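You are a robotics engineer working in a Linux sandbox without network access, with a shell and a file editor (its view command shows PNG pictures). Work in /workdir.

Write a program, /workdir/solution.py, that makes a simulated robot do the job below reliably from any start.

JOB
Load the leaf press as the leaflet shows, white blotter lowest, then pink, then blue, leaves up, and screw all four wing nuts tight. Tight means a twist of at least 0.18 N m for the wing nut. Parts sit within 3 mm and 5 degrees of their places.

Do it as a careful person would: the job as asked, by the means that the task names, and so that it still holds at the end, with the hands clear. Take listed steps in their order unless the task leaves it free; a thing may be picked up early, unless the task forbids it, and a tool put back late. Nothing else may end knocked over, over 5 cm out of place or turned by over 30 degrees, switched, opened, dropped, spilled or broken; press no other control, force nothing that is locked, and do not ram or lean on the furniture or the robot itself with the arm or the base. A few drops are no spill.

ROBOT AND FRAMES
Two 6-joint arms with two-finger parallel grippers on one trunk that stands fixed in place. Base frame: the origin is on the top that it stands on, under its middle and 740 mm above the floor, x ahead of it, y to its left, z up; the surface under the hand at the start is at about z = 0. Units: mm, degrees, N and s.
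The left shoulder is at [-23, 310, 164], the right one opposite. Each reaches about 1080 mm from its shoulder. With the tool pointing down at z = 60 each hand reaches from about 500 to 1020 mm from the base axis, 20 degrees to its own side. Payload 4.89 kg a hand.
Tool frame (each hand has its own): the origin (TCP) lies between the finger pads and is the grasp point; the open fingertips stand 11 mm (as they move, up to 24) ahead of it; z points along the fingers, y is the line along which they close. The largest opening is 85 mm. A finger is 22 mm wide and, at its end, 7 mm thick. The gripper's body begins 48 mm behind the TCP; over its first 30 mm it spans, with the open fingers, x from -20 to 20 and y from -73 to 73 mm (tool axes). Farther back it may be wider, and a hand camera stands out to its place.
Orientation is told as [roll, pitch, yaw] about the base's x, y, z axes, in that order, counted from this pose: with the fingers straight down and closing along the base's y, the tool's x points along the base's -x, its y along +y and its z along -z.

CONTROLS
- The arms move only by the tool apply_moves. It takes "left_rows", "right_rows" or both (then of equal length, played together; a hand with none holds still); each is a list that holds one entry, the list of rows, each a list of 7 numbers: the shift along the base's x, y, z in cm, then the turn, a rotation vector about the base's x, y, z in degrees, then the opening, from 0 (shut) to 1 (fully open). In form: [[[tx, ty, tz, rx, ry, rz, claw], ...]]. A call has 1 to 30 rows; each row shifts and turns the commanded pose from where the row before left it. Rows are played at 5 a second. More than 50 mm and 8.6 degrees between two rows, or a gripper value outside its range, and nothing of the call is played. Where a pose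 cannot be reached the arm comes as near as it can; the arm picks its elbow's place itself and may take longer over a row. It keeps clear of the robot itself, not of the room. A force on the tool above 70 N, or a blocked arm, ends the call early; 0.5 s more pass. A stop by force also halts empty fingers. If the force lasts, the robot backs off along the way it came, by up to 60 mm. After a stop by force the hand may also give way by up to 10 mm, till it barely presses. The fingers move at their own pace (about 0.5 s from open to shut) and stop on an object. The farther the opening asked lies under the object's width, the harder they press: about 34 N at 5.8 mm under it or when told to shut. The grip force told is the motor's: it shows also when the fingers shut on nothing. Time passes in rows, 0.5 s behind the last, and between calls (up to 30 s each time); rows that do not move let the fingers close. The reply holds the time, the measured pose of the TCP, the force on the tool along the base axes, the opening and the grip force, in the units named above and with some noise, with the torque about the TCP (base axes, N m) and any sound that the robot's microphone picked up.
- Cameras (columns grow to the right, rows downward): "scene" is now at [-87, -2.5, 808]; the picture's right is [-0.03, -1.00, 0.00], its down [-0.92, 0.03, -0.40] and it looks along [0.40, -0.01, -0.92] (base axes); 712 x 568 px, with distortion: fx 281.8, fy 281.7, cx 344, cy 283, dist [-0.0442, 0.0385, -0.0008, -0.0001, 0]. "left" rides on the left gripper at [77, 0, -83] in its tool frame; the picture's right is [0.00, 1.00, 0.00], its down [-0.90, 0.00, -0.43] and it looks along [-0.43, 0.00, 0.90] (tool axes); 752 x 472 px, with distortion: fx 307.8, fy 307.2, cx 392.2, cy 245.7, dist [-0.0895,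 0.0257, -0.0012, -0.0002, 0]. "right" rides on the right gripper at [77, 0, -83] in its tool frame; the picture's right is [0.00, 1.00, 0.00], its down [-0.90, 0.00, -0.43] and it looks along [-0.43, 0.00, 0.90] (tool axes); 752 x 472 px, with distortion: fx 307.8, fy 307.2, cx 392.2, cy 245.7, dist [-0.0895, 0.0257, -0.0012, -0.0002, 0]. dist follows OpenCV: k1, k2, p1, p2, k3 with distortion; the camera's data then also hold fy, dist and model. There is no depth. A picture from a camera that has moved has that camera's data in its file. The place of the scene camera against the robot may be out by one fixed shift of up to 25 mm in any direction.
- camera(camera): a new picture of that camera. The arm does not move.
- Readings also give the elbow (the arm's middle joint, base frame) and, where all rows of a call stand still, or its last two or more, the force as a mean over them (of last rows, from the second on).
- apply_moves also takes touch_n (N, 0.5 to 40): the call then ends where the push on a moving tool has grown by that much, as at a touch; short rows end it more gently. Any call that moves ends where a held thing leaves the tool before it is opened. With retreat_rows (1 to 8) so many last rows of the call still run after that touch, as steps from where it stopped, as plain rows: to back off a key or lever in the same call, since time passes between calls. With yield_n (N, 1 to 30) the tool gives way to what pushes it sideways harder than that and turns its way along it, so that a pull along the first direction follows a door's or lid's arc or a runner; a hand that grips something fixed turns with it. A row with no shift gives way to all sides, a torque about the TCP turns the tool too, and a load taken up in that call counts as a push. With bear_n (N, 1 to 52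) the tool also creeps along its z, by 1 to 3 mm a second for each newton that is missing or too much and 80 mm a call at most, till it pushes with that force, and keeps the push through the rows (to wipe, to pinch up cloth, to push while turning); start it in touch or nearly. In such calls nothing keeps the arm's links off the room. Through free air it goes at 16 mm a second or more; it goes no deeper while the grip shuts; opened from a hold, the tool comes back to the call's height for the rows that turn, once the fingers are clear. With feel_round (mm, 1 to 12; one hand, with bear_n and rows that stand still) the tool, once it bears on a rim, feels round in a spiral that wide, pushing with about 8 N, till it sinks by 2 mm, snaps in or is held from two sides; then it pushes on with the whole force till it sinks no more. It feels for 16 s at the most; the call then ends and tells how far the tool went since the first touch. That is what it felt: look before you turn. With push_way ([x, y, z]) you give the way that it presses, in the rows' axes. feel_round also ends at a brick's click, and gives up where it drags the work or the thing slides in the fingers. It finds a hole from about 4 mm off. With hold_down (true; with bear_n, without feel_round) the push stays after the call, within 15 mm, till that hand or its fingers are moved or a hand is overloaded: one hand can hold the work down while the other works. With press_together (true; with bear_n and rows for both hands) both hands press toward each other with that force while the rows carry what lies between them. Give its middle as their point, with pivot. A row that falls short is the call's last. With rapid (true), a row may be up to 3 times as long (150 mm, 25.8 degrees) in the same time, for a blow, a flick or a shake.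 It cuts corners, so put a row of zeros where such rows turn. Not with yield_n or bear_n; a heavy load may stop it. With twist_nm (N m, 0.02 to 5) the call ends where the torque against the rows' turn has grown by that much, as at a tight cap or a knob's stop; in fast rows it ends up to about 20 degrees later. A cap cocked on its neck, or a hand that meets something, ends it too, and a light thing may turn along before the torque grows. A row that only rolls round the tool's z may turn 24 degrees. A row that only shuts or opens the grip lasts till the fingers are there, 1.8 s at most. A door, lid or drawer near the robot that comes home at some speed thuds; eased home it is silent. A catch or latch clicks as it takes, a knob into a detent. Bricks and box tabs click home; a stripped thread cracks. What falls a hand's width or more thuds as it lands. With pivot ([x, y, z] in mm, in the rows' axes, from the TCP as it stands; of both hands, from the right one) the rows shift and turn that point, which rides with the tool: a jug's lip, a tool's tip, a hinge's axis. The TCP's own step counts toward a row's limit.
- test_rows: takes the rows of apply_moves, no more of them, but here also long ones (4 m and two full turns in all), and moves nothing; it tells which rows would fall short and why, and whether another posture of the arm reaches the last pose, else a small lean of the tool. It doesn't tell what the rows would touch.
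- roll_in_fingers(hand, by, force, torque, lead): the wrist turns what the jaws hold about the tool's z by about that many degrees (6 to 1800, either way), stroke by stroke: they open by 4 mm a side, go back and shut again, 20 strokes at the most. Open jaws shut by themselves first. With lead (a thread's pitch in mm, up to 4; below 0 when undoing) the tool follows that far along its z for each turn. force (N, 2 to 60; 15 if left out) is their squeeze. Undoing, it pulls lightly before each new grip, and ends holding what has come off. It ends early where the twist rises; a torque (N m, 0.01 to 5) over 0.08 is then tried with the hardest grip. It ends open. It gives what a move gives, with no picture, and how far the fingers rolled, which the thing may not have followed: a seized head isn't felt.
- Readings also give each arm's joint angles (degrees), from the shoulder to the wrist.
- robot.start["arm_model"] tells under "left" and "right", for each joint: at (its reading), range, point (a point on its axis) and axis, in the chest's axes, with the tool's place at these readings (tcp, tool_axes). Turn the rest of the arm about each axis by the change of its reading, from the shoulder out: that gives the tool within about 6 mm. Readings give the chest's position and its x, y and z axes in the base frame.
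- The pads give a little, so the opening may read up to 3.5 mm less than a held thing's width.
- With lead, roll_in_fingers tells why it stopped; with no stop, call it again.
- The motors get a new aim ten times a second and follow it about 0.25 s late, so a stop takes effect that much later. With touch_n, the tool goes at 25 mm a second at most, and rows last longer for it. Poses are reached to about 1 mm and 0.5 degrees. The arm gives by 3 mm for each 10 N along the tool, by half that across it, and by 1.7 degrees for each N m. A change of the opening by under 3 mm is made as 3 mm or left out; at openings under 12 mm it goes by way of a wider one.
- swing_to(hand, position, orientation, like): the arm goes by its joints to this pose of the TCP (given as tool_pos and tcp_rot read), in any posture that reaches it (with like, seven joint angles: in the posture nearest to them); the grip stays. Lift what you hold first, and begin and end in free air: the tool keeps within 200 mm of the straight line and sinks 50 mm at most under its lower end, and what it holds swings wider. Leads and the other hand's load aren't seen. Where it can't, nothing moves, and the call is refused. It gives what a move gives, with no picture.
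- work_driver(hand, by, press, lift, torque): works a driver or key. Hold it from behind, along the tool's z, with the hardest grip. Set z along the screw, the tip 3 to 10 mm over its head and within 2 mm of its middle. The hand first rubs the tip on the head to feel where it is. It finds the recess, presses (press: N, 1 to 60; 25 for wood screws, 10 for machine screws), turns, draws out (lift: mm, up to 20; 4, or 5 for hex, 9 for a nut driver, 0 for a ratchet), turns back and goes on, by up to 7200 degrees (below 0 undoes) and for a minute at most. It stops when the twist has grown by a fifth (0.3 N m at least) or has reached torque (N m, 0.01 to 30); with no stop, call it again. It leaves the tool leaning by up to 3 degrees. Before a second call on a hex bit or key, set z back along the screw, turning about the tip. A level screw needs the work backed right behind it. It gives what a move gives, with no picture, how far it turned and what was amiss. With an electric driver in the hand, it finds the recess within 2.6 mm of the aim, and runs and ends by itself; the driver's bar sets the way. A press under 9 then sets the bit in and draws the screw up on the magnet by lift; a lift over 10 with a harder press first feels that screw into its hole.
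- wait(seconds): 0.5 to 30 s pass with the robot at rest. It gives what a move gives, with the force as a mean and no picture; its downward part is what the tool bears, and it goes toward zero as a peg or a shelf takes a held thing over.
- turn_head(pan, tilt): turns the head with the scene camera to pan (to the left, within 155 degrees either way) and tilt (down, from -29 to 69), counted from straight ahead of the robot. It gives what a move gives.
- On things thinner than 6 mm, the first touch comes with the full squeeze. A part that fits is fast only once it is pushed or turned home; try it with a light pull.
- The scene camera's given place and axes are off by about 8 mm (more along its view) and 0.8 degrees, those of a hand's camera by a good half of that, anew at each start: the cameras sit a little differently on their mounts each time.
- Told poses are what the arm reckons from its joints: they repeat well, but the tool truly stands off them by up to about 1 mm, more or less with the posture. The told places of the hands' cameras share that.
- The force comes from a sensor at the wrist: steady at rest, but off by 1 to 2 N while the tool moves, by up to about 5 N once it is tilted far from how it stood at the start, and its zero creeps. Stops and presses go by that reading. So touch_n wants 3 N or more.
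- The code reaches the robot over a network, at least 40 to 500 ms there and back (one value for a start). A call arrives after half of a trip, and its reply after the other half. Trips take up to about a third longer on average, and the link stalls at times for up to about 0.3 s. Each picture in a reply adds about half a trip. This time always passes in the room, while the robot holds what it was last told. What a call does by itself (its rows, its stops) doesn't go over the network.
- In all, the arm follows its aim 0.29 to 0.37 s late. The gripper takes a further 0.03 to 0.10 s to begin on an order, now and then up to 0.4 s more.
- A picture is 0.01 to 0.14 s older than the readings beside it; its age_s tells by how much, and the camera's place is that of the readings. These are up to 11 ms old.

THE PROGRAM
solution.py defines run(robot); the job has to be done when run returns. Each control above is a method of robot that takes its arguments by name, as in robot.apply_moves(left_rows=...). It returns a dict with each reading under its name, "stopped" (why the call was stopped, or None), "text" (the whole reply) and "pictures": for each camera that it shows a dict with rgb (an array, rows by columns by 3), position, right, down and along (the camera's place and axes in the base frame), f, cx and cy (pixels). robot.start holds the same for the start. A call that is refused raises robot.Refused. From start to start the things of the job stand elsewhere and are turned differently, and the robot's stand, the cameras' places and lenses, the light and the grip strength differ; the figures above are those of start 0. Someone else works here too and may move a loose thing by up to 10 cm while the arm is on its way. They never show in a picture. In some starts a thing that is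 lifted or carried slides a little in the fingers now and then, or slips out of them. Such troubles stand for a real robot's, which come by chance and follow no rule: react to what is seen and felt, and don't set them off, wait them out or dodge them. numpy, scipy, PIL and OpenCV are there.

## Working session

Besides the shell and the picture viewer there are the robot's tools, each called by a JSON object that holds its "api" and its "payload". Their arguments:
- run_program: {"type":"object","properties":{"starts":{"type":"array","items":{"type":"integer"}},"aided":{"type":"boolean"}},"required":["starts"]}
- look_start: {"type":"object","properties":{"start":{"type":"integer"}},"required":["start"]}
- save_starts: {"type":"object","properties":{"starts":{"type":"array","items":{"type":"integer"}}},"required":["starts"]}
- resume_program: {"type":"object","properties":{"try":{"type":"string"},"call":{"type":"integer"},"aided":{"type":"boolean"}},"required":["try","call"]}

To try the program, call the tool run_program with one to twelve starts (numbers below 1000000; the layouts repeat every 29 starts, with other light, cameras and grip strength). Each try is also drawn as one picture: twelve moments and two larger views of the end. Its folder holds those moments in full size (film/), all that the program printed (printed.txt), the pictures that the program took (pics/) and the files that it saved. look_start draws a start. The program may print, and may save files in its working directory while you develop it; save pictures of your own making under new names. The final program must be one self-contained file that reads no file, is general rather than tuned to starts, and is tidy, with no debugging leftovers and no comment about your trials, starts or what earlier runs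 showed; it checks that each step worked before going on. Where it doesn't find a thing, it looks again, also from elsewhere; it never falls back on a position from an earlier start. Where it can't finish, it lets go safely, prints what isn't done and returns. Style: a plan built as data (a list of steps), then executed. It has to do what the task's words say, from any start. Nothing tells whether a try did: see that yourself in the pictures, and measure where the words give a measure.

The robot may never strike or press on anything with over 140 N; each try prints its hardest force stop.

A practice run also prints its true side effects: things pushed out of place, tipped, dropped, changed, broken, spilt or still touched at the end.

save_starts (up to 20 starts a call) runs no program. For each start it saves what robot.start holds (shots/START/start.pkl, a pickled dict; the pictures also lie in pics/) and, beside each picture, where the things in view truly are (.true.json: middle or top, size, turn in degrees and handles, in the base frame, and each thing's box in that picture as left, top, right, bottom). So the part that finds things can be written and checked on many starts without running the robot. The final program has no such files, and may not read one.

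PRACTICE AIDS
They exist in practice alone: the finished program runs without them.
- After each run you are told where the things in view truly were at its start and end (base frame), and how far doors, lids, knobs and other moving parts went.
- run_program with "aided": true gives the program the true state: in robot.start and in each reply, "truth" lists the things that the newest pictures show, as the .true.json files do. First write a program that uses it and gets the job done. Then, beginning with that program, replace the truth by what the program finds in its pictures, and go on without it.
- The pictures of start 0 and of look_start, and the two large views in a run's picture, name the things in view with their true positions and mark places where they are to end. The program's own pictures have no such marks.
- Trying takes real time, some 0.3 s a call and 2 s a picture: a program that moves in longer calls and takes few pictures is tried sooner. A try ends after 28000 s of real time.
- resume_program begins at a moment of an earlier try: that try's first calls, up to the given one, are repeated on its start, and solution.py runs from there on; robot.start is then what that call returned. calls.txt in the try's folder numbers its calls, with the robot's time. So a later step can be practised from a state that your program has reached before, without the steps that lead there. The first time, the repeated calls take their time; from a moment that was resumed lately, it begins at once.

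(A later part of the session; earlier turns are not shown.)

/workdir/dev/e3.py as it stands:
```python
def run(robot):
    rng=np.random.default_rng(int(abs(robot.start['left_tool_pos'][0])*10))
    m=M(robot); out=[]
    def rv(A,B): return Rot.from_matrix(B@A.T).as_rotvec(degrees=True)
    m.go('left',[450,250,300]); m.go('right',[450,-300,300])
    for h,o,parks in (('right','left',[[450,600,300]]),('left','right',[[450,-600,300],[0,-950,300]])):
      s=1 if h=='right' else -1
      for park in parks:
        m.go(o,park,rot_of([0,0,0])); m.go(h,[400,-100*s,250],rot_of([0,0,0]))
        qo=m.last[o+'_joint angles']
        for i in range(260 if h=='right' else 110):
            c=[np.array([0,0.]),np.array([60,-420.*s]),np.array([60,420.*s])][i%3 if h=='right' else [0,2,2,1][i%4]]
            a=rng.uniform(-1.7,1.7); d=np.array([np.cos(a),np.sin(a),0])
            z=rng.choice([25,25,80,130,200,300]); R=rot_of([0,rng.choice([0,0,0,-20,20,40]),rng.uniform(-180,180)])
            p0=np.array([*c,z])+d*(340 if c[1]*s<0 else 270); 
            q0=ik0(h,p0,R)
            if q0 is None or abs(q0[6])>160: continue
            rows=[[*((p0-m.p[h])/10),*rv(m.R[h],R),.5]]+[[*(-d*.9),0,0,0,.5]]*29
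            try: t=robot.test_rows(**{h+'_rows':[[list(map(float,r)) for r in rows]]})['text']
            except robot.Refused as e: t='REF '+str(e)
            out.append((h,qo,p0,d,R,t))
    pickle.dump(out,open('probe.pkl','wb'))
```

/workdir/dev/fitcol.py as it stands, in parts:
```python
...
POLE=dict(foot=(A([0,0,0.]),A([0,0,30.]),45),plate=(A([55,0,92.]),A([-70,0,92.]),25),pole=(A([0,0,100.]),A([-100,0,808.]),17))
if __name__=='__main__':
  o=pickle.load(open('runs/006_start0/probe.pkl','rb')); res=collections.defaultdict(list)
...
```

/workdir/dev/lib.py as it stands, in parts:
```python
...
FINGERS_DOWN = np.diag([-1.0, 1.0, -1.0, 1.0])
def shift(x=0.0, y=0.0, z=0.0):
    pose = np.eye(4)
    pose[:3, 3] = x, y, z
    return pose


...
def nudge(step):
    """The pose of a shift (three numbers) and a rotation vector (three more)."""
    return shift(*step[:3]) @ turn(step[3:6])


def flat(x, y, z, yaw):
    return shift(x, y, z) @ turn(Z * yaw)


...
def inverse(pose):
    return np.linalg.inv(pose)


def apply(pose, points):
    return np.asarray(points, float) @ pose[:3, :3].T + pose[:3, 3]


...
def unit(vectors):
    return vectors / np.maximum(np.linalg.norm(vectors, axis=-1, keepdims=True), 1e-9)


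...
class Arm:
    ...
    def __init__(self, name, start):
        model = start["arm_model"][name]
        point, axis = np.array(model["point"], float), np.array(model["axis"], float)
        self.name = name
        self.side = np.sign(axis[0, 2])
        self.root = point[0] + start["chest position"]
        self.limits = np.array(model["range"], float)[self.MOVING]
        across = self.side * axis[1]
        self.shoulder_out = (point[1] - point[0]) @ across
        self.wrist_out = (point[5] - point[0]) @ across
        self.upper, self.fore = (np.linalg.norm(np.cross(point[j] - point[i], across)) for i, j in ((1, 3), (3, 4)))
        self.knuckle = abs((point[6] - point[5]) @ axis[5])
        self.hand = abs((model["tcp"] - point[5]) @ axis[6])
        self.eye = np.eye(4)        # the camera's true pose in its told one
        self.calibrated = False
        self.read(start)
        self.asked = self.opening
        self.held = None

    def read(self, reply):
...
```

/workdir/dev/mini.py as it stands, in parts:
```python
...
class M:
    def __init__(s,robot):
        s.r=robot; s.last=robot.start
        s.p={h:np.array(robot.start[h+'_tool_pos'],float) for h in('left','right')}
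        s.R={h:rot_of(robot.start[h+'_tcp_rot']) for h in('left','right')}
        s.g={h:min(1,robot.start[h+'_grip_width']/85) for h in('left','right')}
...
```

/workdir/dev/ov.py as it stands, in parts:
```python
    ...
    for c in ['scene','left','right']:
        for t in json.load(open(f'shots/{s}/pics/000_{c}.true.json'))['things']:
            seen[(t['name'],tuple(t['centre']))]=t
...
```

View /workdir/view/a.png

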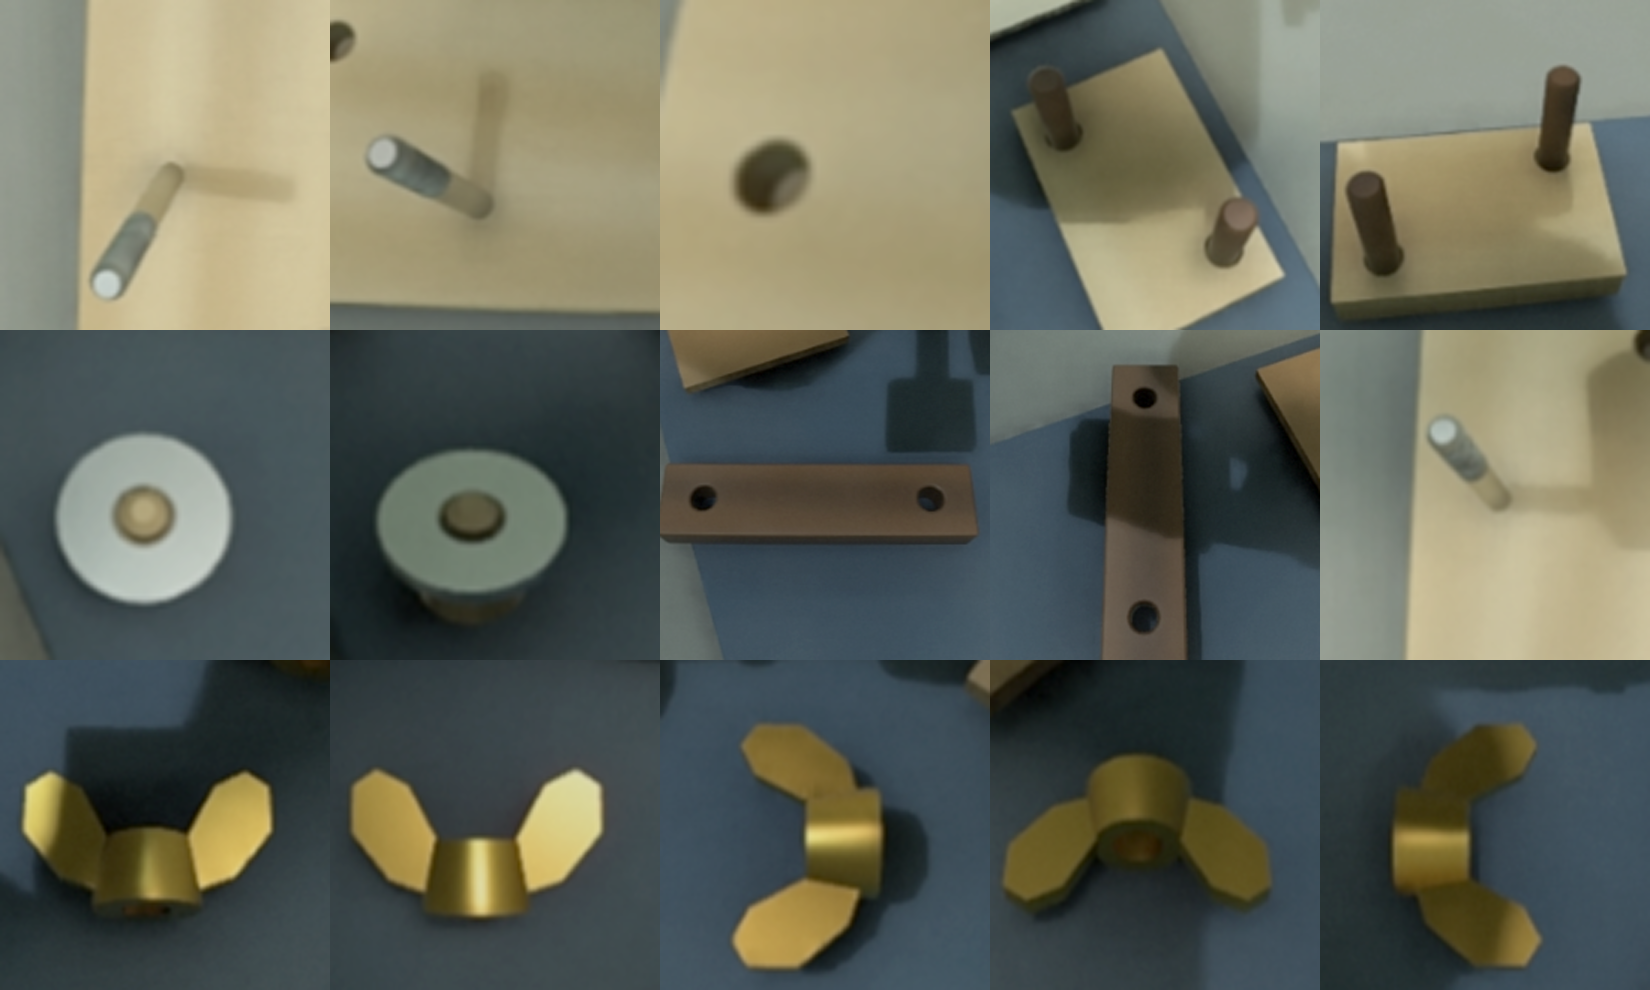

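View /workdir/view/b.png

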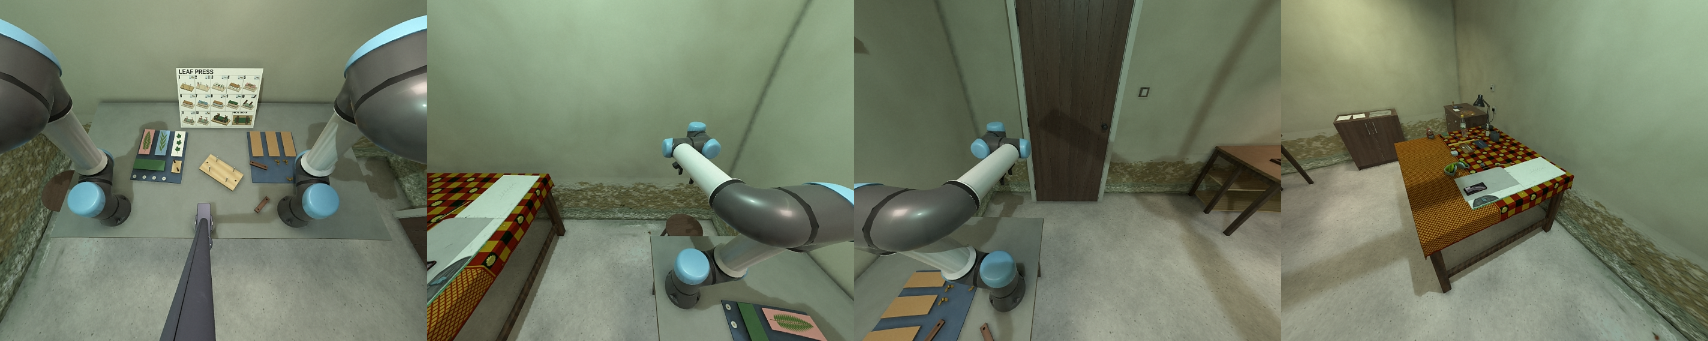

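```bash
cd /workdir; cat > dev/cal.py <<'E'
import sys,pickle; sys.path.insert(0,'dev')
from lib import *
np.set_printoptions(suppress=True,precision=3,linewidth=160)
D=pickle.load(open('dev/d8.pkl','rb'))
def toolpose(r,a):
    T=shift(*r[a+'_tool_pos'])@FINGERS_DOWN; T[:3,:3]=Rotation.from_euler('xyz',r[a+'_tcp_rot'],degrees=True).as_matrix()@T[:3,:3]; return T
def campose(p):
    C=np.eye(4); C[:3]=np.stack([p['right'],p['down'],p['along'],p['position']],1); return C
def proj(p,C,P,di=(0,0,0,0)):
    d=(P-C[:3,3])@C[:3,:3]; x,y=d[...,0]/d[...,2],d[...,1]/d[...,2]
    k1,k2,p1,p2,_=p['dist'];r=x*x+y*y;g=(1+(k1+di[3])*r+k2*r*r)*(1+di[0])
    return np.stack([p['cx']+di[1]+p['f']*(x*g+2*p1*x*y+p2*(r+2*x*x)),p['cy']+di[2]+p['fy']*(y*g+p1*(r+2*y*y)+2*p2*x*y)],-1)
def edges(p,uv,n,reach):
    o=np.arange(-reach-2,reach+2.01,.5); t=n[:,::-1]*(1,-1); im=np.float32(p['rgb'])
    pr=0
    for k in(-1,0,1):
        g=np.float32(uv[:,None]+o[:,None]*n[:,None]+k*t[:,None]); pr=pr+cv2.remap(im,g[...,0],g[...,1],cv2.INTER_CUBIC)/3
    s=np.linalg.norm(ndimage.gaussian_filter1d(pr,1.4,axis=1,order=1),axis=-1)[:,3:-3]; o=o[3:-3]
    pk=(s[:,1:-1]>=s[:,:-2])&(s[:,1:-1]>s[:,2:])&(s[:,1:-1]>np.maximum(1.5,.35*s.max(1,keepdims=True)))
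    i=pk.argmax(1)+1; r=np.arange(len(i)); a,b,c=s[r,i-1],s[r,i],s[r,i+1]
    off=o[i]+.25*(a-c)/np.minimum(a-2*b+c,-1e-6)
    ok=pk.any(1)&(pr.max(-1).min(1)>45)&(uv>8).all(1)&(uv<(744,464)).all(1)
    return uv+off[:,None]*n,ok
def model(g):
    L,W,H,hx,hr,sx,sy,sz,sr=g; P=[];O=[];T=[];K=[]
    for ax,(a,b) in enumerate(((L,W),(W,L))):
        for s in(-1,1):
            for t in np.linspace(-.47,.47,30):
                e,f=np.eye(3)[ax],np.eye(3)[1-ax]; P.append(e*s*a/2+f*t*b+Z*H);O.append(e*s);T.append(f);K.append(0)
    for an in np.arange(16)*np.pi/8:
        e=np.array([np.cos(an),np.sin(an),0]); f=np.cross(Z,e)
        for s in(-1,1):
            P.append(X*s*hx+e*hr+Z*H);O.append(-e);T.append(f);K.append(1)
            for u in(-1,1): P.append(X*s*sx+Y*u*sy+e*sr+Z*sz);O.append(e);T.append(f);K.append(2)
    return map(np.array,(P,O,T,K))
if __name__=='__main__':
 for hand in('left','right'):
  S=[d for d in D if d[0]=='base' and d[1]==hand]
  M=np.mean([inverse(toolpose(d[2],hand))@campose(d[3]) for d in S],0)
  for mode in('cam','tool'):
   Cs=[campose(d[3]) if mode=='cam' else toolpose(d[2],hand)@M for d in S]
   g0=np.array([204,104,12,86,4.5,44,34,68,2.4]); x=np.zeros(12+4+9+6*len(S))
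   def unpack(x): return flat(257,-84,0,55)@nudge(x[6:12]),[C@nudge(x[:6])@nudge(x[25+6*i:31+6*i]) for i,C in enumerate(Cs)],x[12:16],g0+x[16:25]
   for it,reach in enumerate((14,8,5,3,3,2,2,2)):
    B,C,di,g=unpack(x); P,O,T,K=model(g); obs=[]
    for d,c in zip(S,C):
        uv=proj(d[3],c,apply(B,P),di); t=unit(proj(d[3],c,apply(B,P+.1*T),di)-uv); n=t[:,::-1]*(1,-1)
        n*=np.sign(((proj(d[3],c,apply(B,P+.1*O),di)-uv)*n).sum(1))[:,None]
        e,ok=edges(d[3],uv,n,reach)
        if it<3: ok&=K==0
        obs.append((e,n,ok))
    def res(x,split=False):
        B,C,di,g=unpack(x); P=apply(B,next(iter(model(g))))
        r=[((proj(d[3],c,P[ok],di)-e[ok])*n[ok]).sum(1)/.3 for d,c,(e,n,ok) in zip(S,C,obs)]
        if split: return r
        r=np.concatenate(r); r=np.sign(r)*np.sqrt(np.log1p(r*r/(reach/2)**2))*(reach/2)
        free=it>=4
        return np.concatenate([r,x[:6]/(5,5,5,1,1,1),x[6:12]/(5,5,5,.5,.5,5),x[12:16]/np.array([.01,2,2,.01])*(1 if free and len(sys.argv)>1 else 1e3),x[16:25]/np.array([.01,1,.01,2,1,2,2,2,1])*(1 if it>=3 else 100),(x[25:].reshape(-1,6)/(.2,.2,.2,.06,.06,.06)).ravel()])
    x=least_squares(res,x,max_nfev=5).x
   r=res(x,True)
   print(hand,mode,'eye',x[:6],'base',x[6:12],'intr',x[12:16],'\n geo',g0+x[16:25],'mad px',np.median(np.abs(np.concatenate(r)))*.3,'view dev',x[25:].reshape(-1,6).std(0))
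   if mode=='cam': pickle.dump(x,open(f'dev/cal_{hand}.pkl','wb'))
E
time python3 dev/cal.py; python3 dev/cal.py i | grep cam
```

```text
left cam eye [-1.927  1.052  8.688 -0.192  0.019 -0.593] base [-0.75   0.503  2.514  0.063  0.058 -0.294] intr [ 0. -0. -0. -0.] 
 geo [204.    103.388  12.     86.026   4.506  45.746  33.761  66.828   1.327] mad px 0.08152780002769222 view dev [0.08  0.083 0.138 0.044 0.025 0.021]
left tool eye [-1.962  1.219  8.379 -0.196 -0.005 -0.527] base [-0.372 -0.195  2.858 -0.015  0.039 -0.366] intr [ 0. -0. -0. -0.] 
 geo [204.    103.39   12.     86.027   4.505  45.717  33.771  66.865   1.288] mad px 0.08147352459619846 view dev [0.087 0.106 0.134 0.039 0.02  0.03 ]
right cam eye [ 0.459 -6.681  5.885 -0.073  0.304 -0.159] base [-0.64   0.808  1.188  0.042  0.078 -0.339] intr [ 0. -0. -0. -0.] 
 geo [204.    103.387  12.     86.016   4.416  43.938  33.803  69.37    1.441] mad px 0.0926386312008083 view dev [0.08  0.061 0.102 0.018 0.021 0.02 ]
right tool eye [ 0.551 -6.596  5.643 -0.079  0.261 -0.11 ] base [-0.574  0.196  1.45  -0.009  0.061 -0.402] intr [ 0. -0. -0. -0.] 
 geo [204.    103.383  12.     86.017   4.416  43.89   33.72   69.562   1.391] mad px 0.09165557192553156 view dev [0.099 0.071 0.145 0.02  0.018 0.038]
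left cam eye [-2.362  0.621  8.66  -0.189  0.072 -0.868] base [-0.746  0.53   1.986  0.061  0.058  0.005] intr [ 0.002 -0.566 -0.322  0.001] 
right cam eye [ 0.327 -6.773  5.655 -0.035  0.297 -0.214] base [-0.639  0.814  1.143  0.027  0.076 -0.28 ] intr [ 0.001 -0.26  -0.316  0.001] 
real	1m9.128s
user	1m23.994s
sys	0m0.236s
```

```bash
cd /workdir; cat > /tmp/a.py <<'E'
import sys; sys.path.insert(0,'dev')
from cal import *
x=pickle.load(open('dev/cal_left.pkl','rb')); B=flat(257,-84,0,55)@nudge(x[6:12])
S=[d for d in D if d[0]=='base' and d[1]=='left']
def rect(i,O,A,Bv,h=12,n=330):
    d=S[i]; C=campose(d[3])@nudge(x[:6])@nudge(x[25+6*i:31+6*i]); a,b=np.meshgrid(np.linspace(-h,h,n),np.linspace(h,-h,n))
    uv=np.float32(proj(d[3],C,apply(B,np.array(O)+a[...,None]*A+b[...,None]*Bv)))
    im=cv2.remap(d[3]['rgb'][...,::-1].copy(),uv[...,0],uv[...,1],cv2.INTER_CUBIC)
    for k in range(-h,h+1,2):
        c=int((k+h)/(2*h)*(n-1)); im[c,:6 if k else n]=(0,0,255); im[:6 if k else n,c]=(0,0,255)
    return im
t=[rect(2,(-102,52,12),X,Y),rect(2,(-102,-52,12),X,Y),rect(9,(102,52,12),X,Y),rect(9,(-102,-52,12),X,Y),rect(9,(86,0,12),X,Y)]
t+=[rect(i,(45,34,66),X,Y,8) for i in (0,2,4,9,11)]+[rect(i,(-45,-34,66),X,Y,8) for i in (0,2,4,9,11)]
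cv2.imwrite('view/a.png',np.vstack([np.hstack(t[i*5:i*5+5]) for i in range(3)]))
E
python3 /tmp/a.py
```

```text
(no output)
```

View /workdir/view/a.png

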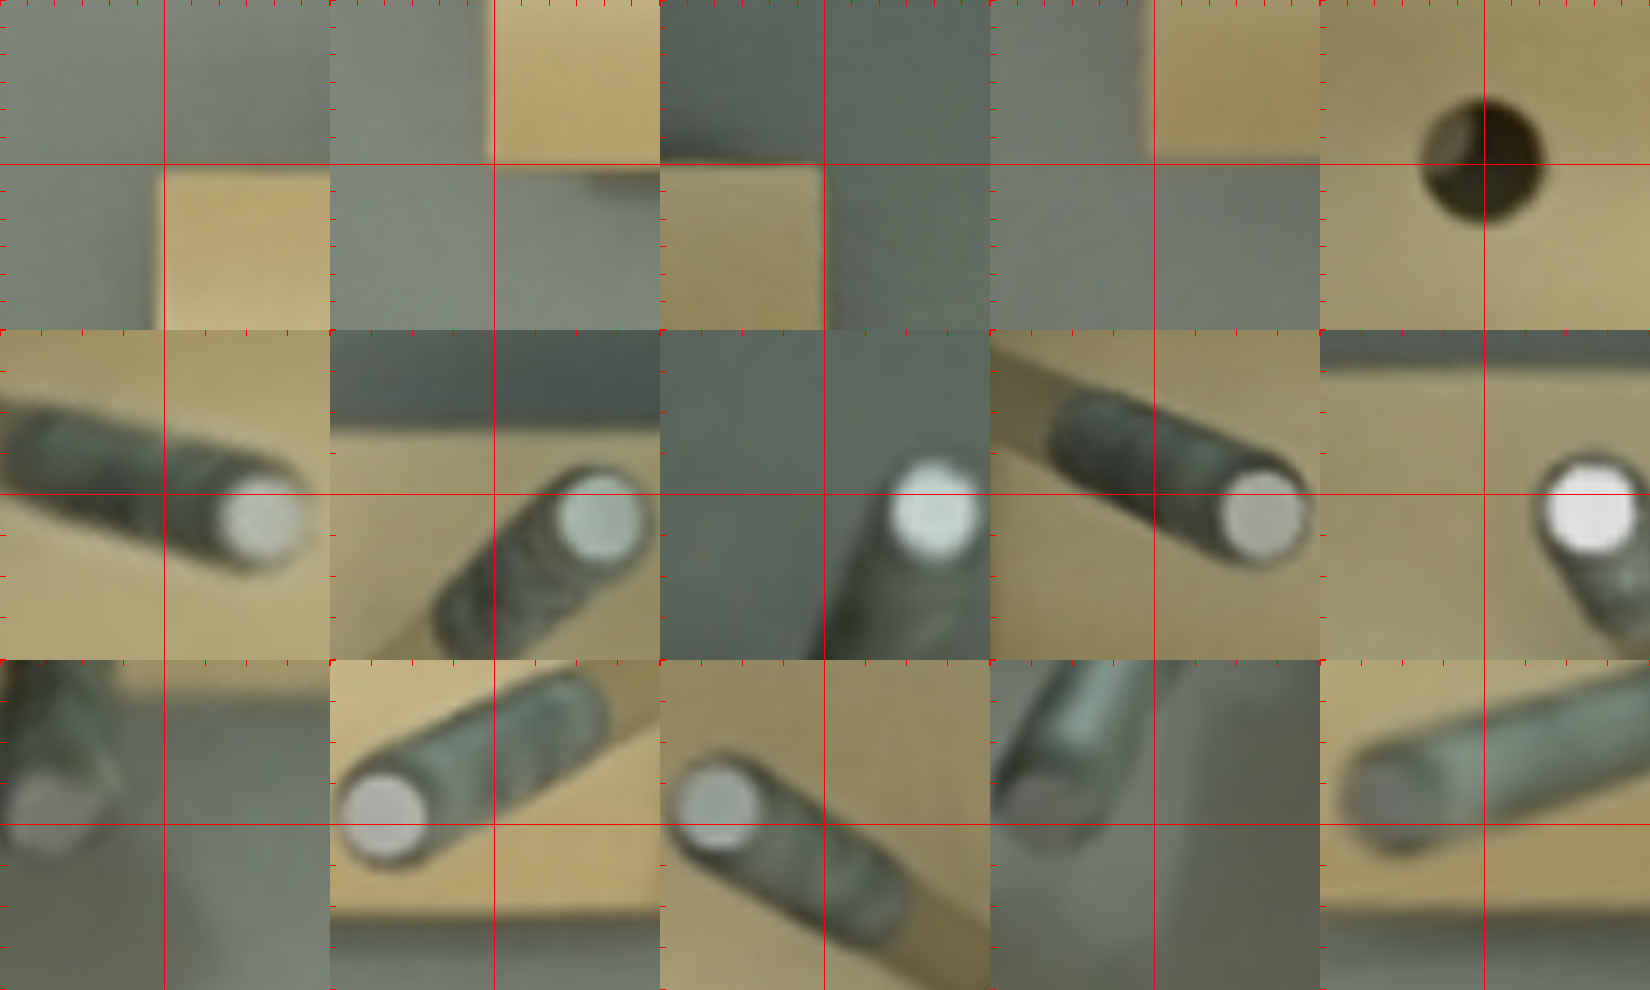

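```bash
cd /workdir; python3 - <<'E'
s=open('dev/cal.py').read()
s=s[:s.index("if __name__")]+'''if __name__=='__main__':
 for hand in('left','right'):
  S=[d for d in D if d[0]=='base' and d[1]==hand]
  M=np.mean([inverse(toolpose(d[2],hand))@campose(d[3]) for d in S],0)
  for mode in('cam',):
   Cs=[campose(d[3]) if mode=='cam' else toolpose(d[2],hand)@M for d in S]
   g0=np.array([204,104,14,86,4.5,50,33,68,2.1]); x=np.zeros(12+4+9+6*len(S))
   P0,O,T,K=model(g0); J=np.stack([next(iter(model(g0+e)))-P0 for e in np.eye(9)],-1)
   def unpack(x): return flat(257,-84,0,55)@nudge(x[6:12]),[C@nudge(x[:6])@nudge(x[25+6*i:31+6*i]) for i,C in enumerate(Cs)],x[12:16],P0+J@x[16:25]
   for it,reach in enumerate((14,8,5,3,3,2,2)):
    B,C,di,P=unpack(x); obs=[]
    for d,c in zip(S,C):
        uv=proj(d[3],c,apply(B,P),di); t=unit(proj(d[3],c,apply(B,P+.1*T),di)-uv); n=t[:,::-1]*(1,-1)
        n*=np.sign(((proj(d[3],c,apply(B,P+.1*O),di)-uv)*n).sum(1))[:,None]
        e,ok=edges(d[3],uv,n,reach)
        if it<4: ok&=K==0
        obs.append((e,n,ok))
    def res(x,split=False):
        B,C,di,P=unpack(x); P=apply(B,P)
        r=[((proj(d[3],c,P[ok],di)-e[ok])*n[ok]).sum(1)/.3 for d,c,(e,n,ok) in zip(S,C,obs)]
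        if split: return r
        r=np.concatenate(r); r=np.sign(r)*np.sqrt(np.log1p(r*r/(reach/2)**2))*(reach/2)
        free=it>=4
        return np.concatenate([r,x[:6]/(5,5,5,1,1,1),x[6:12]/(5,5,5,.5,.5,5),x[12:16]/np.array([.01,2,2,.01])*(1 if free and len(sys.argv)>1 else 1e3),x[16:25]/np.array([1,1,.01,2,1,2,2,2,1])*(1 if it>=3 else 100),(x[25:].reshape(-1,6)/(.2,.2,.2,.06,.06,.06)).ravel()])
    x=least_squares(res,x,max_nfev=4).x
   r=res(x,True)
   print(hand,mode,'eye',x[:6],'base',x[6:12],'intr',x[12:16],'\\n geo',g0+x[16:25],'mad px',np.median(np.abs(np.concatenate(r)))*.3,'view dev',x[25:].reshape(-1,6).std(0))
   if mode=='cam' and len(sys.argv)==1: pickle.dump(x,open(f'dev/cal_{hand}.pkl','wb'))
'''
s=s.replace("im=np.float32(p['rgb'])","im=np.float32(p['rgb']); y=(im@np.float32([.3,.59,.11]))[...,None]; im=y+(im-y)*.4")
open('dev/cal.py','w').write(s)
E
export OMP_NUM_THREADS=1; python3 dev/cal.py & python3 dev/cal.py i > /tmp/o; wait; cat /tmp/o
```

```text
left cam eye [-2.3    0.236  9.705 -0.249  0.075 -0.441] base [-0.764  0.555 -1.044  0.113  0.009 -0.422] intr [ 0. -0. -0. -0.] 
 geo [204.299 103.568  14.     86.156   4.516  50.03   33.043  68.572   1.914] mad px 0.07135674497725614 view dev [0.086 0.097 0.101 0.03  0.016 0.011]
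right cam eye [ 0.53  -6.643  6.072 -0.045  0.278 -0.085] base [-0.669  0.824 -1.07   0.089  0.01  -0.414] intr [ 0. -0. -0. -0.] 
 geo [204.026 103.408  14.     86.028   4.431  49.994  32.991  68.446   1.921] mad px 0.08206206928792552 view dev [0.112 0.095 0.101 0.021 0.019 0.015]
left cam eye [-2.357  0.185  9.101 -0.161 -0.002 -0.436] base [-0.768  0.563 -0.754  0.114  0.009 -0.432] intr [ 0.004 -0.527 -0.609  0.001] 
 geo [203.743 103.311  14.     85.926   4.505  49.974  33.01   68.384   1.911] mad px 0.06888842900427829 view dev [0.084 0.086 0.099 0.023 0.014 0.011]
right cam eye [ 0.513 -6.711  5.666  0.049  0.254 -0.083] base [-0.669  0.828 -0.914  0.088  0.009 -0.416] intr [ 0.003 -0.152 -0.646  0.001] 
 geo [203.614 103.224  14.     85.862   4.426  49.946  32.965  68.321   1.919] mad px 0.0796111583429537 view dev [0.111 0.084 0.12  0.019 0.017 0.016]
```

```bash
cd /workdir; cat > /tmp/a.py <<'E'
import sys; sys.path.insert(0,'dev')
from cal import *
x=pickle.load(open('dev/cal_left.pkl','rb'))
def rect(i,F,h=20,n=540,step=2):
    d=D[i]; C=campose(d[3])@nudge(x[:6]); a,b=np.meshgrid(np.linspace(-h,h,n),np.linspace(h,-h,n))
    uv=np.float32(proj(d[3],C,apply(shift(-.7,.5,-1)@F,a[...,None]*X+b[...,None]*Y)))
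    im=cv2.remap(d[3]['rgb'][...,::-1].copy(),uv[...,0],uv[...,1],cv2.INTER_CUBIC); im=np.uint8(255*(im/255.)**.7)
    for k in range(-h,h+1,step):
      for j in range(-h,h+1,step):
        c=int((k+h)/(2*h)*(n-1)); e=int((j+h)/(2*h)*(n-1)); s=2 if k%10==0 and j%10==0 else 1; im[max(0,c-s):c+s,max(0,e-s):e+s]=(0,0,255)
    return im
N=flat(314,-425,14,-143+180)
t=[rect(27,N),rect(28,N),rect(30,N),rect(22,flat(215,202,16,0),12),rect(24,flat(294,-280,18,-112)@shift(33,0,0),20),rect(21,flat(259,133,51,0),12)]
cv2.imwrite('view/a.png',np.vstack([np.hstack(t[i*3:i*3+3]) for i in range(2)]))
cv2.imwrite('view/b.png',np.vstack([np.hstack([D[i][3]['rgb'][::-1,::-1,::-1][:300,160:560] for i in r]) for r in((13,14,15),(16,17,18))]))
import collections
print(collections.Counter((p['f'],p['fy'],p['cx'],p['cy'],tuple(p['dist']),p['rgb'].shape) for s in range(29) for p in pickle.load(open(f'shots/{s}/start.pkl','rb'))['pictures'].values()))
E
python3 /tmp/a.py
```

```text
Counter({(307.8, 307.2, 392.2, 245.7, (np.float64(-0.0895), np.float64(0.0257), np.float64(-0.0012), np.float64(-0.0002), np.float64(0.0)), (472, 752, 3)): 58, (281.8, 281.7, 344.0, 283.0, (np.float64(-0.0442), np.float64(0.0385), np.float64(-0.0008), np.float64(-0.0001), np.float64(0.0)), (568, 712, 3)): 1, (306.2, 306.1, 344.0, 283.0, (np.float64(-0.0442), np.float64(0.0385), np.float64(-0.0008), np.float64(-0.0001), np.float64(0.0)), (568, 712, 3)): 1, (363.0, 362.9, 344.0, 283.0, (np.float64(-0.0442), np.float64(0.0385), np.float64(-0.0008), np.float64(-0.0001), np.float64(0.0)), (568, 712, 3)): 1, (302.8, 302.8, 344.0, 283.0, (np.float64(-0.0442), np.float64(0.0385), np.float64(-0.0008), np.float64(-0.0001), np.float64(0.0)), (568, 712, 3)): 1, (272.4, 272.4, 344.0, 283.0, (np.float64(-0.0442), np.float64(0.0385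), np.float64(-0.0008), np.float64(-0.0001), np.float64(0.0)), (568, 712, 3)): 1, (300.4, 300.3, 344.0, 283.0, (np.float64(-0.0442), np.float64(0.0385), np.float64(-0.0008), np.float64(-0.0001), np.float64(0.0)), (568, 712, 3)): 1, (319.0, 319.0, 344.0, 283.0, (np.float64(-0.0442), np.float64(0.0385), np.float64(-0.0008), np.float64(-0.0001), np.float64(0.0)), (568, 712, 3)): 1, (327.6, 327.6, 344.0, 283.0, (np.float64(-0.0442), np.float64(0.0385), np.float64(-0.0008), np.float64(-0.0001), np.float64(0.0)), (568, 712, 3)): 1, (287.8, 287.8, 344.0, 283.0, (np.float64(-0.0442), np.float64(0.0385), np.float64(-0.0008), np.float64(-0.0001), np.float64(0.0)), (568, 712, 3)): 1, (345.0, 344.9, 344.0, 283.0, (np.float64(-0.0442), np.float64(0.0385), np.float64(-0.0008), np.float64(-0.0001), np.float64(0.0)), (568, 712, 3)): 1, (312.2, 312.2, 344.0, 283.0, (np.float64(-0.0442), np.float64(0.0385), np.float64(-0.0008), np.float64(-0.0001), np.float64(0.0)), (568, 712, 3)): 1, (292.6, 292.5, 344.0, 283.0, (np.float64(-0.0442), np.float64(0.0385), np.float64(-0.0008), np.float64(-0.0001), np.float64(0.0)), (568, 712, 3)): 1, (359.7, 359.7, 344.0, 283.0, (np.float64(-0.0442), np.float64(0.0385), np.float64(-0.0008), np.float64(-0.0001), np.float64(0.0)), (568, 712, 3)): 1, (365.7, 365.6, 344.0, 283.0, (np.float64(-0.0442), np.float64(0.0385), np.float64(-0.0008), np.float64(-0.0001), np.float64(0.0)), (568, 712, 3)): 1, (365.4, 365.3, 344.0, 283.0, (np.float64(-0.0442), np.float64(0.0385), np.float64(-0.0008), np.float64(-0.0001), np.float64(0.0)), (568, 712, 3)): 1, (332.4, 332.3, 344.0, 283.0, (np.float64(-0.0442), np.float64(0.0385), np.float64(-0.0008), np.float64(-0.0001), np.float64(0.0)), (568, 712, 3)): 1, (276.7, 276.6, 344.0, 283.0, (np.float64(-0.0442), np.float64(0.0385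), np.float64(-0.0008), np.float64(-0.0001), np.float64(0.0)), (568, 712, 3)): 1, (318.3, 318.2, 344.0, 283.0, (np.float64(-0.0442), np.float64(0.0385), np.float64(-0.0008), np.float64(-0.0001), np.float64(0.0)), (568, 712, 3)): 1, (385.9, 385.8, 344.0, 283.0, (np.float64(-0.0442), np.float64(0.0385), np.float64(-0.0008), np.float64(-0.0001), np.float64(0.0)), (568, 712, 3)): 1, (277.5, 277.4, 344.0, 283.0, (np.float64(-0.0442), np.float64(0.0385), np.float64(-0.0008), np.float64(-0.0001), np.float64(0.0)), (568, 712, 3)): 1, (352.9, 352.8, 344.0, 283.0, (np.float64(-0.0442), np.float64(0.0385), np.float64(-0.0008), np.float64(-0.0001), np.float64(0.0)), (568, 712, 3)): 1, (332.4, 332.4, 344.0, 283.0, (np.float64(-0.0442), np.float64(0.0385), np.float64(-0.0008), np.float64(-0.0001), np.float64(0.0)), (568, 712, 3)): 1, (297.9, 297.9, 344.0, 283.0, (np.float64(-0.0442), np.float64(0.0385), np.float64(-0.0008), np.float64(-0.0001), np.float64(0.0)), (568, 712, 3)): 1, (317.4, 317.3, 344.0, 283.0, (np.float64(-0.0442), np.float64(0.0385), np.float64(-0.0008), np.float64(-0.0001), np.float64(0.0)), (568, 712, 3)): 1, (307.5, 307.4, 344.0, 283.0, (np.float64(-0.0442), np.float64(0.0385), np.float64(-0.0008), np.float64(-0.0001), np.float64(0.0)), (568, 712, 3)): 1, (344.5, 344.5, 344.0, 283.0, (np.float64(-0.0442), np.float64(0.0385), np.float64(-0.0008), np.float64(-0.0001), np.float64(0.0)), (568, 712, 3)): 1, (328.0, 327.9, 344.0, 283.0, (np.float64(-0.0442), np.float64(0.0385), np.float64(-0.0008), np.float64(-0.0001), np.float64(0.0)), (568, 712, 3)): 1, (332.0, 331.9, 344.0, 283.0, (np.float64(-0.0442), np.float64(0.0385), np.float64(-0.0008), np.float64(-0.0001), np.float64(0.0)), (568, 712, 3)): 1, (358.2, 358.1, 344.0, 283.0, (np.float64(-0.0442), np.float64(0.0385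), np.float64(-0.0008), np.float64(-0.0001), np.float64(0.0)), (568, 712, 3)): 1})
```

View /workdir/view/a.png

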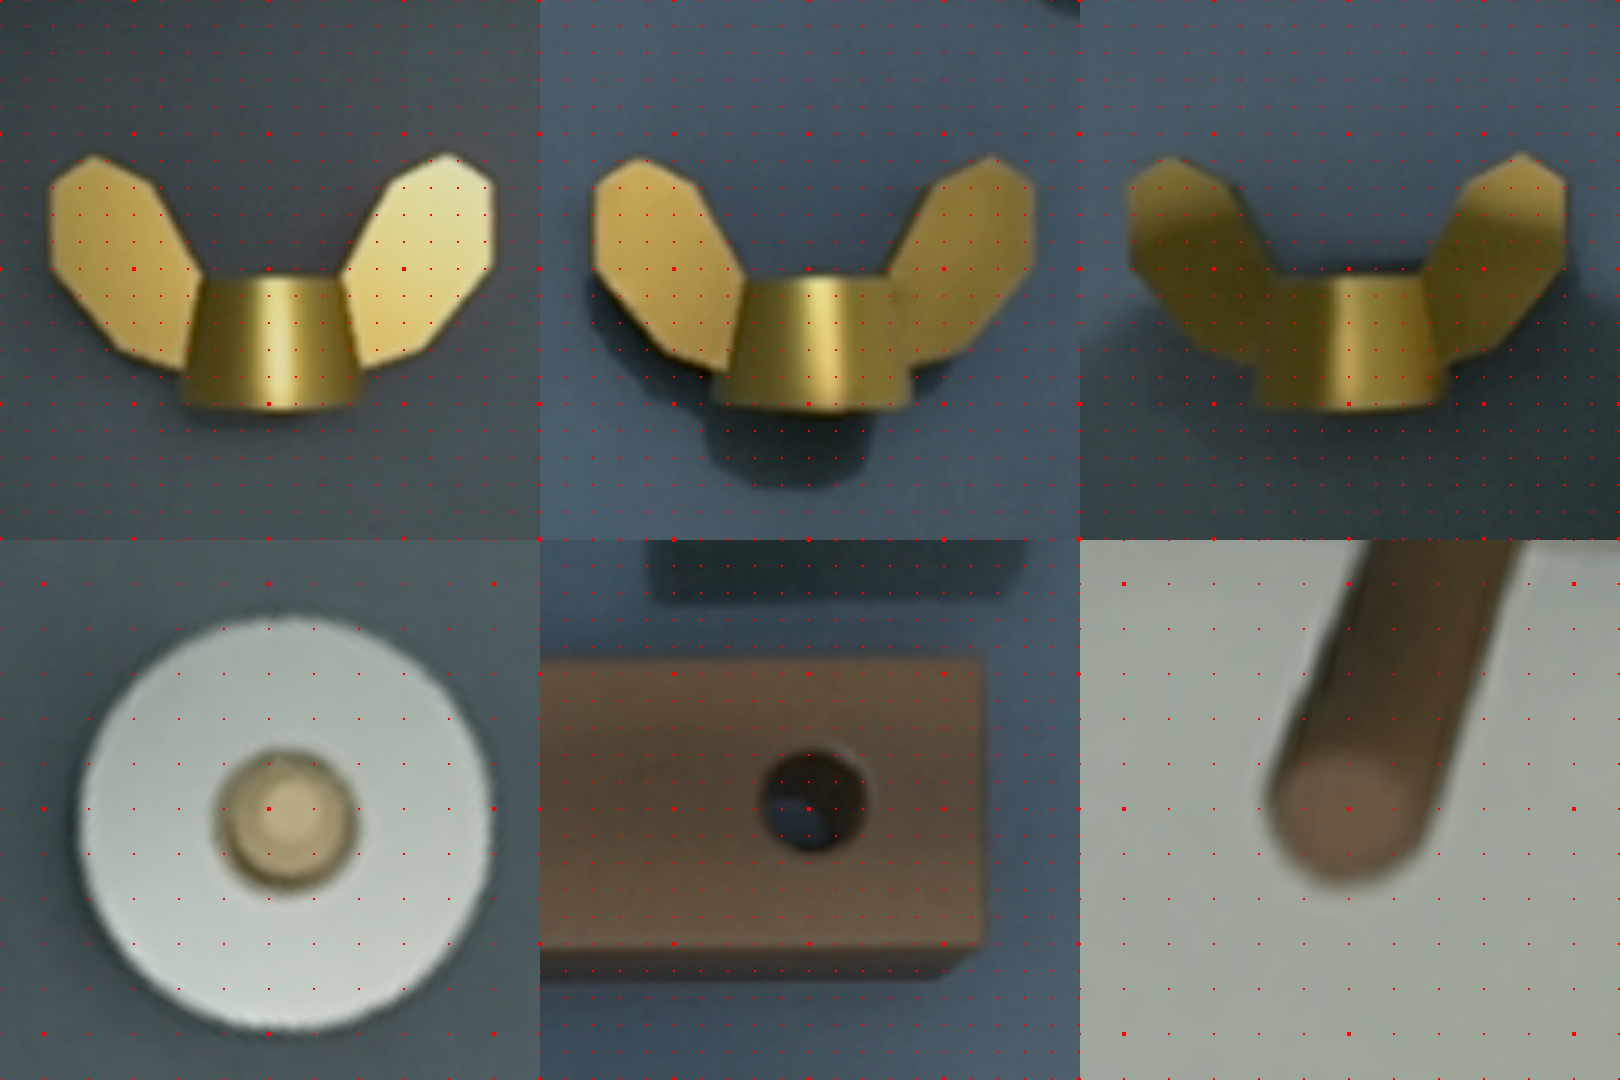

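View /workdir/view/b.png

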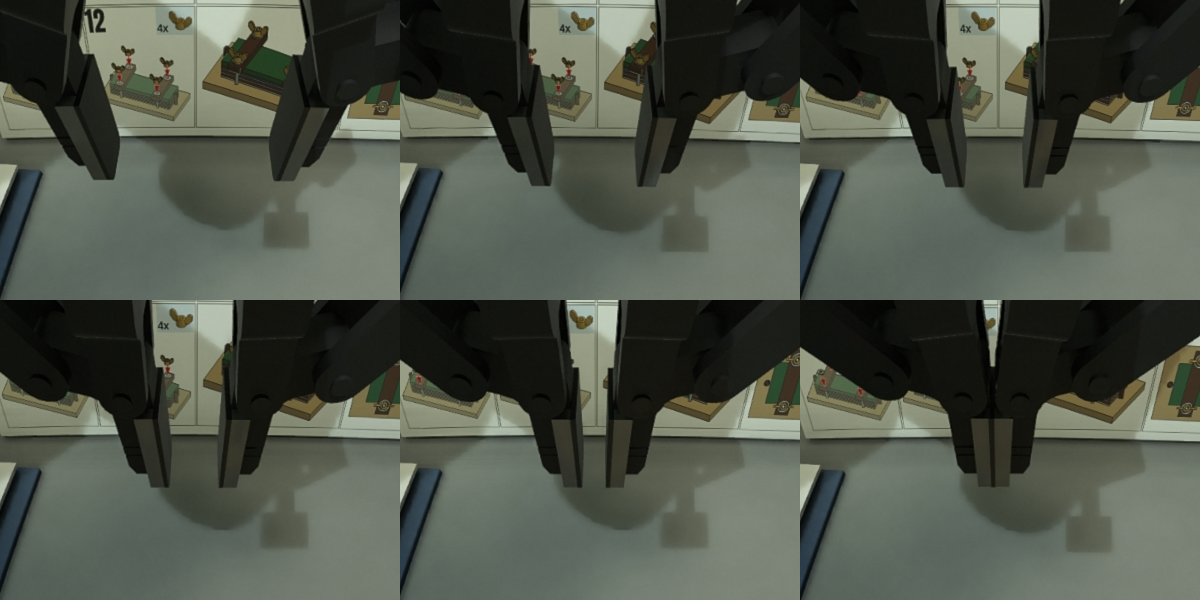

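```bash
cd /workdir
cat > /tmp/a.py <<'E'
import sys,json; sys.path.insert(0,'dev')
from cal import *
import collections
rng=np.random.default_rng(0); out=collections.defaultdict(list); W=[]
for s in range(29):
  d=pickle.load(open(f'shots/{s}/start.pkl','rb'))
  for c,p in d['pictures'].items():
    th=json.load(open(f'shots/{s}/pics/000_{c}.true.json'))['things']; C=campose(p); im=cv2.GaussianBlur(np.float32(p['rgb']),(0,0),.7); H,Wd,_=im.shape
    def samp(P):
        P=P[(P-C[:3,3])@C[:3,2]>50]; uv=proj(p,C,P); k=(uv>2).all(1)&(uv<(Wd-3,H-3)).all(1); uv=np.int32(uv[k]+.5); return im[uv[:,1],uv[:,0]]
    g=samp(np.c_[rng.uniform(0,540,4000),rng.uniform(-700,700,4000),np.zeros(4000)])
    if len(g)<100: continue
    L=np.log(g+4); ch=np.c_[L[:,0]-L[:,1],L[:,2]-L[:,1]]; m=np.median(ch,0)
    for _ in range(5): k=(np.linalg.norm(ch-m,axis=1)<.08)&(g[:,1]>45); m=np.median(ch[k],0)
    w=np.median(L[k,1]); W.append((c,*m,np.exp(w)))
    def add(n,g):
        if len(g): L=np.log(g+4); out[n].append(np.c_[L[:,0]-L[:,1]-m[0],L[:,2]-L[:,1]-m[1],L[:,1]-w,np.full(len(g),c=='scene')])
    add('table',g[k][:60])
    for t in th:
        sz=np.array(t['size']); n=t['name']; F=flat(*t['centre'],t['yaw'])
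        if n=='leaf press base': P=np.c_[rng.uniform(-80,80,60),rng.uniform(-15,15,60),np.full(60,-20)]
        elif c=='scene' and min(sz[:2])<40: continue
        elif n=='wing nut':
            l,tp,r,b=map(int,t['box']); g=im[max(tp,0):b,max(l,0):r].reshape(-1,3); g=g[np.argsort(g[:,2]/(g[:,0]+4))[:len(g)//4]]; add(n,g[rng.integers(0,len(g),100)]); continue
        elif 'blotter' in n: P=np.c_[rng.uniform(-70,70,60),rng.choice([-20,20],60),np.full(60,1.5)]
        else: P=np.c_[rng.uniform(-.25,.25,60)*sz[0],rng.uniform(-.15,.15,60)*sz[1],np.full(60,sz[2]/2)]
        add(n,samp(apply(F,P)))
        if n=='drying card' and c!='scene': add('mat',samp(apply(F,np.c_[rng.uniform(-130,-100,30),rng.uniform(-10,10,30),np.full(30,-10)])))
W=np.array([w[1:] for w in W]); print(np.percentile(W,[0,10,50,90,100],axis=0))
img=np.full((1000,1500,3),255,'u1'); cols=[(128,128,128),(0,200,255),(0,0,0),(0,100,220),(200,100,255),(255,200,0),(0,150,0),(0,0,150),(200,0,200),(0,220,0),(150,0,0),(0,0,255)]
for i,(n,v) in enumerate(out.items()):
    v=np.concatenate(v); print(n,len(v),np.percentile(v[:,:3],[10,50,90],axis=0).T.round(2).tolist())
    cv2.putText(img,n,(10,20+20*i),0,.6,cols[i],2)
    for a,b,l,_ in v[rng.integers(0,len(v),1200)]:
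        cv2.circle(img,(int(450+a*450),int(250-b*450)),1,cols[i],-1); cv2.circle(img,(int(1200+a*400),int(350-l*300)),1,cols[i],-1)
cv2.imwrite('view/a.png',img)
E
python3 /tmp/a.py
```

```text
Traceback (most recent call last):
  File "/tmp/a.py", line 24, in <module>
    l,tp,r,b=map(int,t['box']); g=im[max(tp,0):b,max(l,0):r].reshape(-1,3); g=g[np.argsort(g[:,2]/(g[:,0]+4))[:len(g)//4]]; add(n,g[rng.integers(0,len(g),100)]); continue
                     ~^^^^^^^
KeyError: 'box'
```

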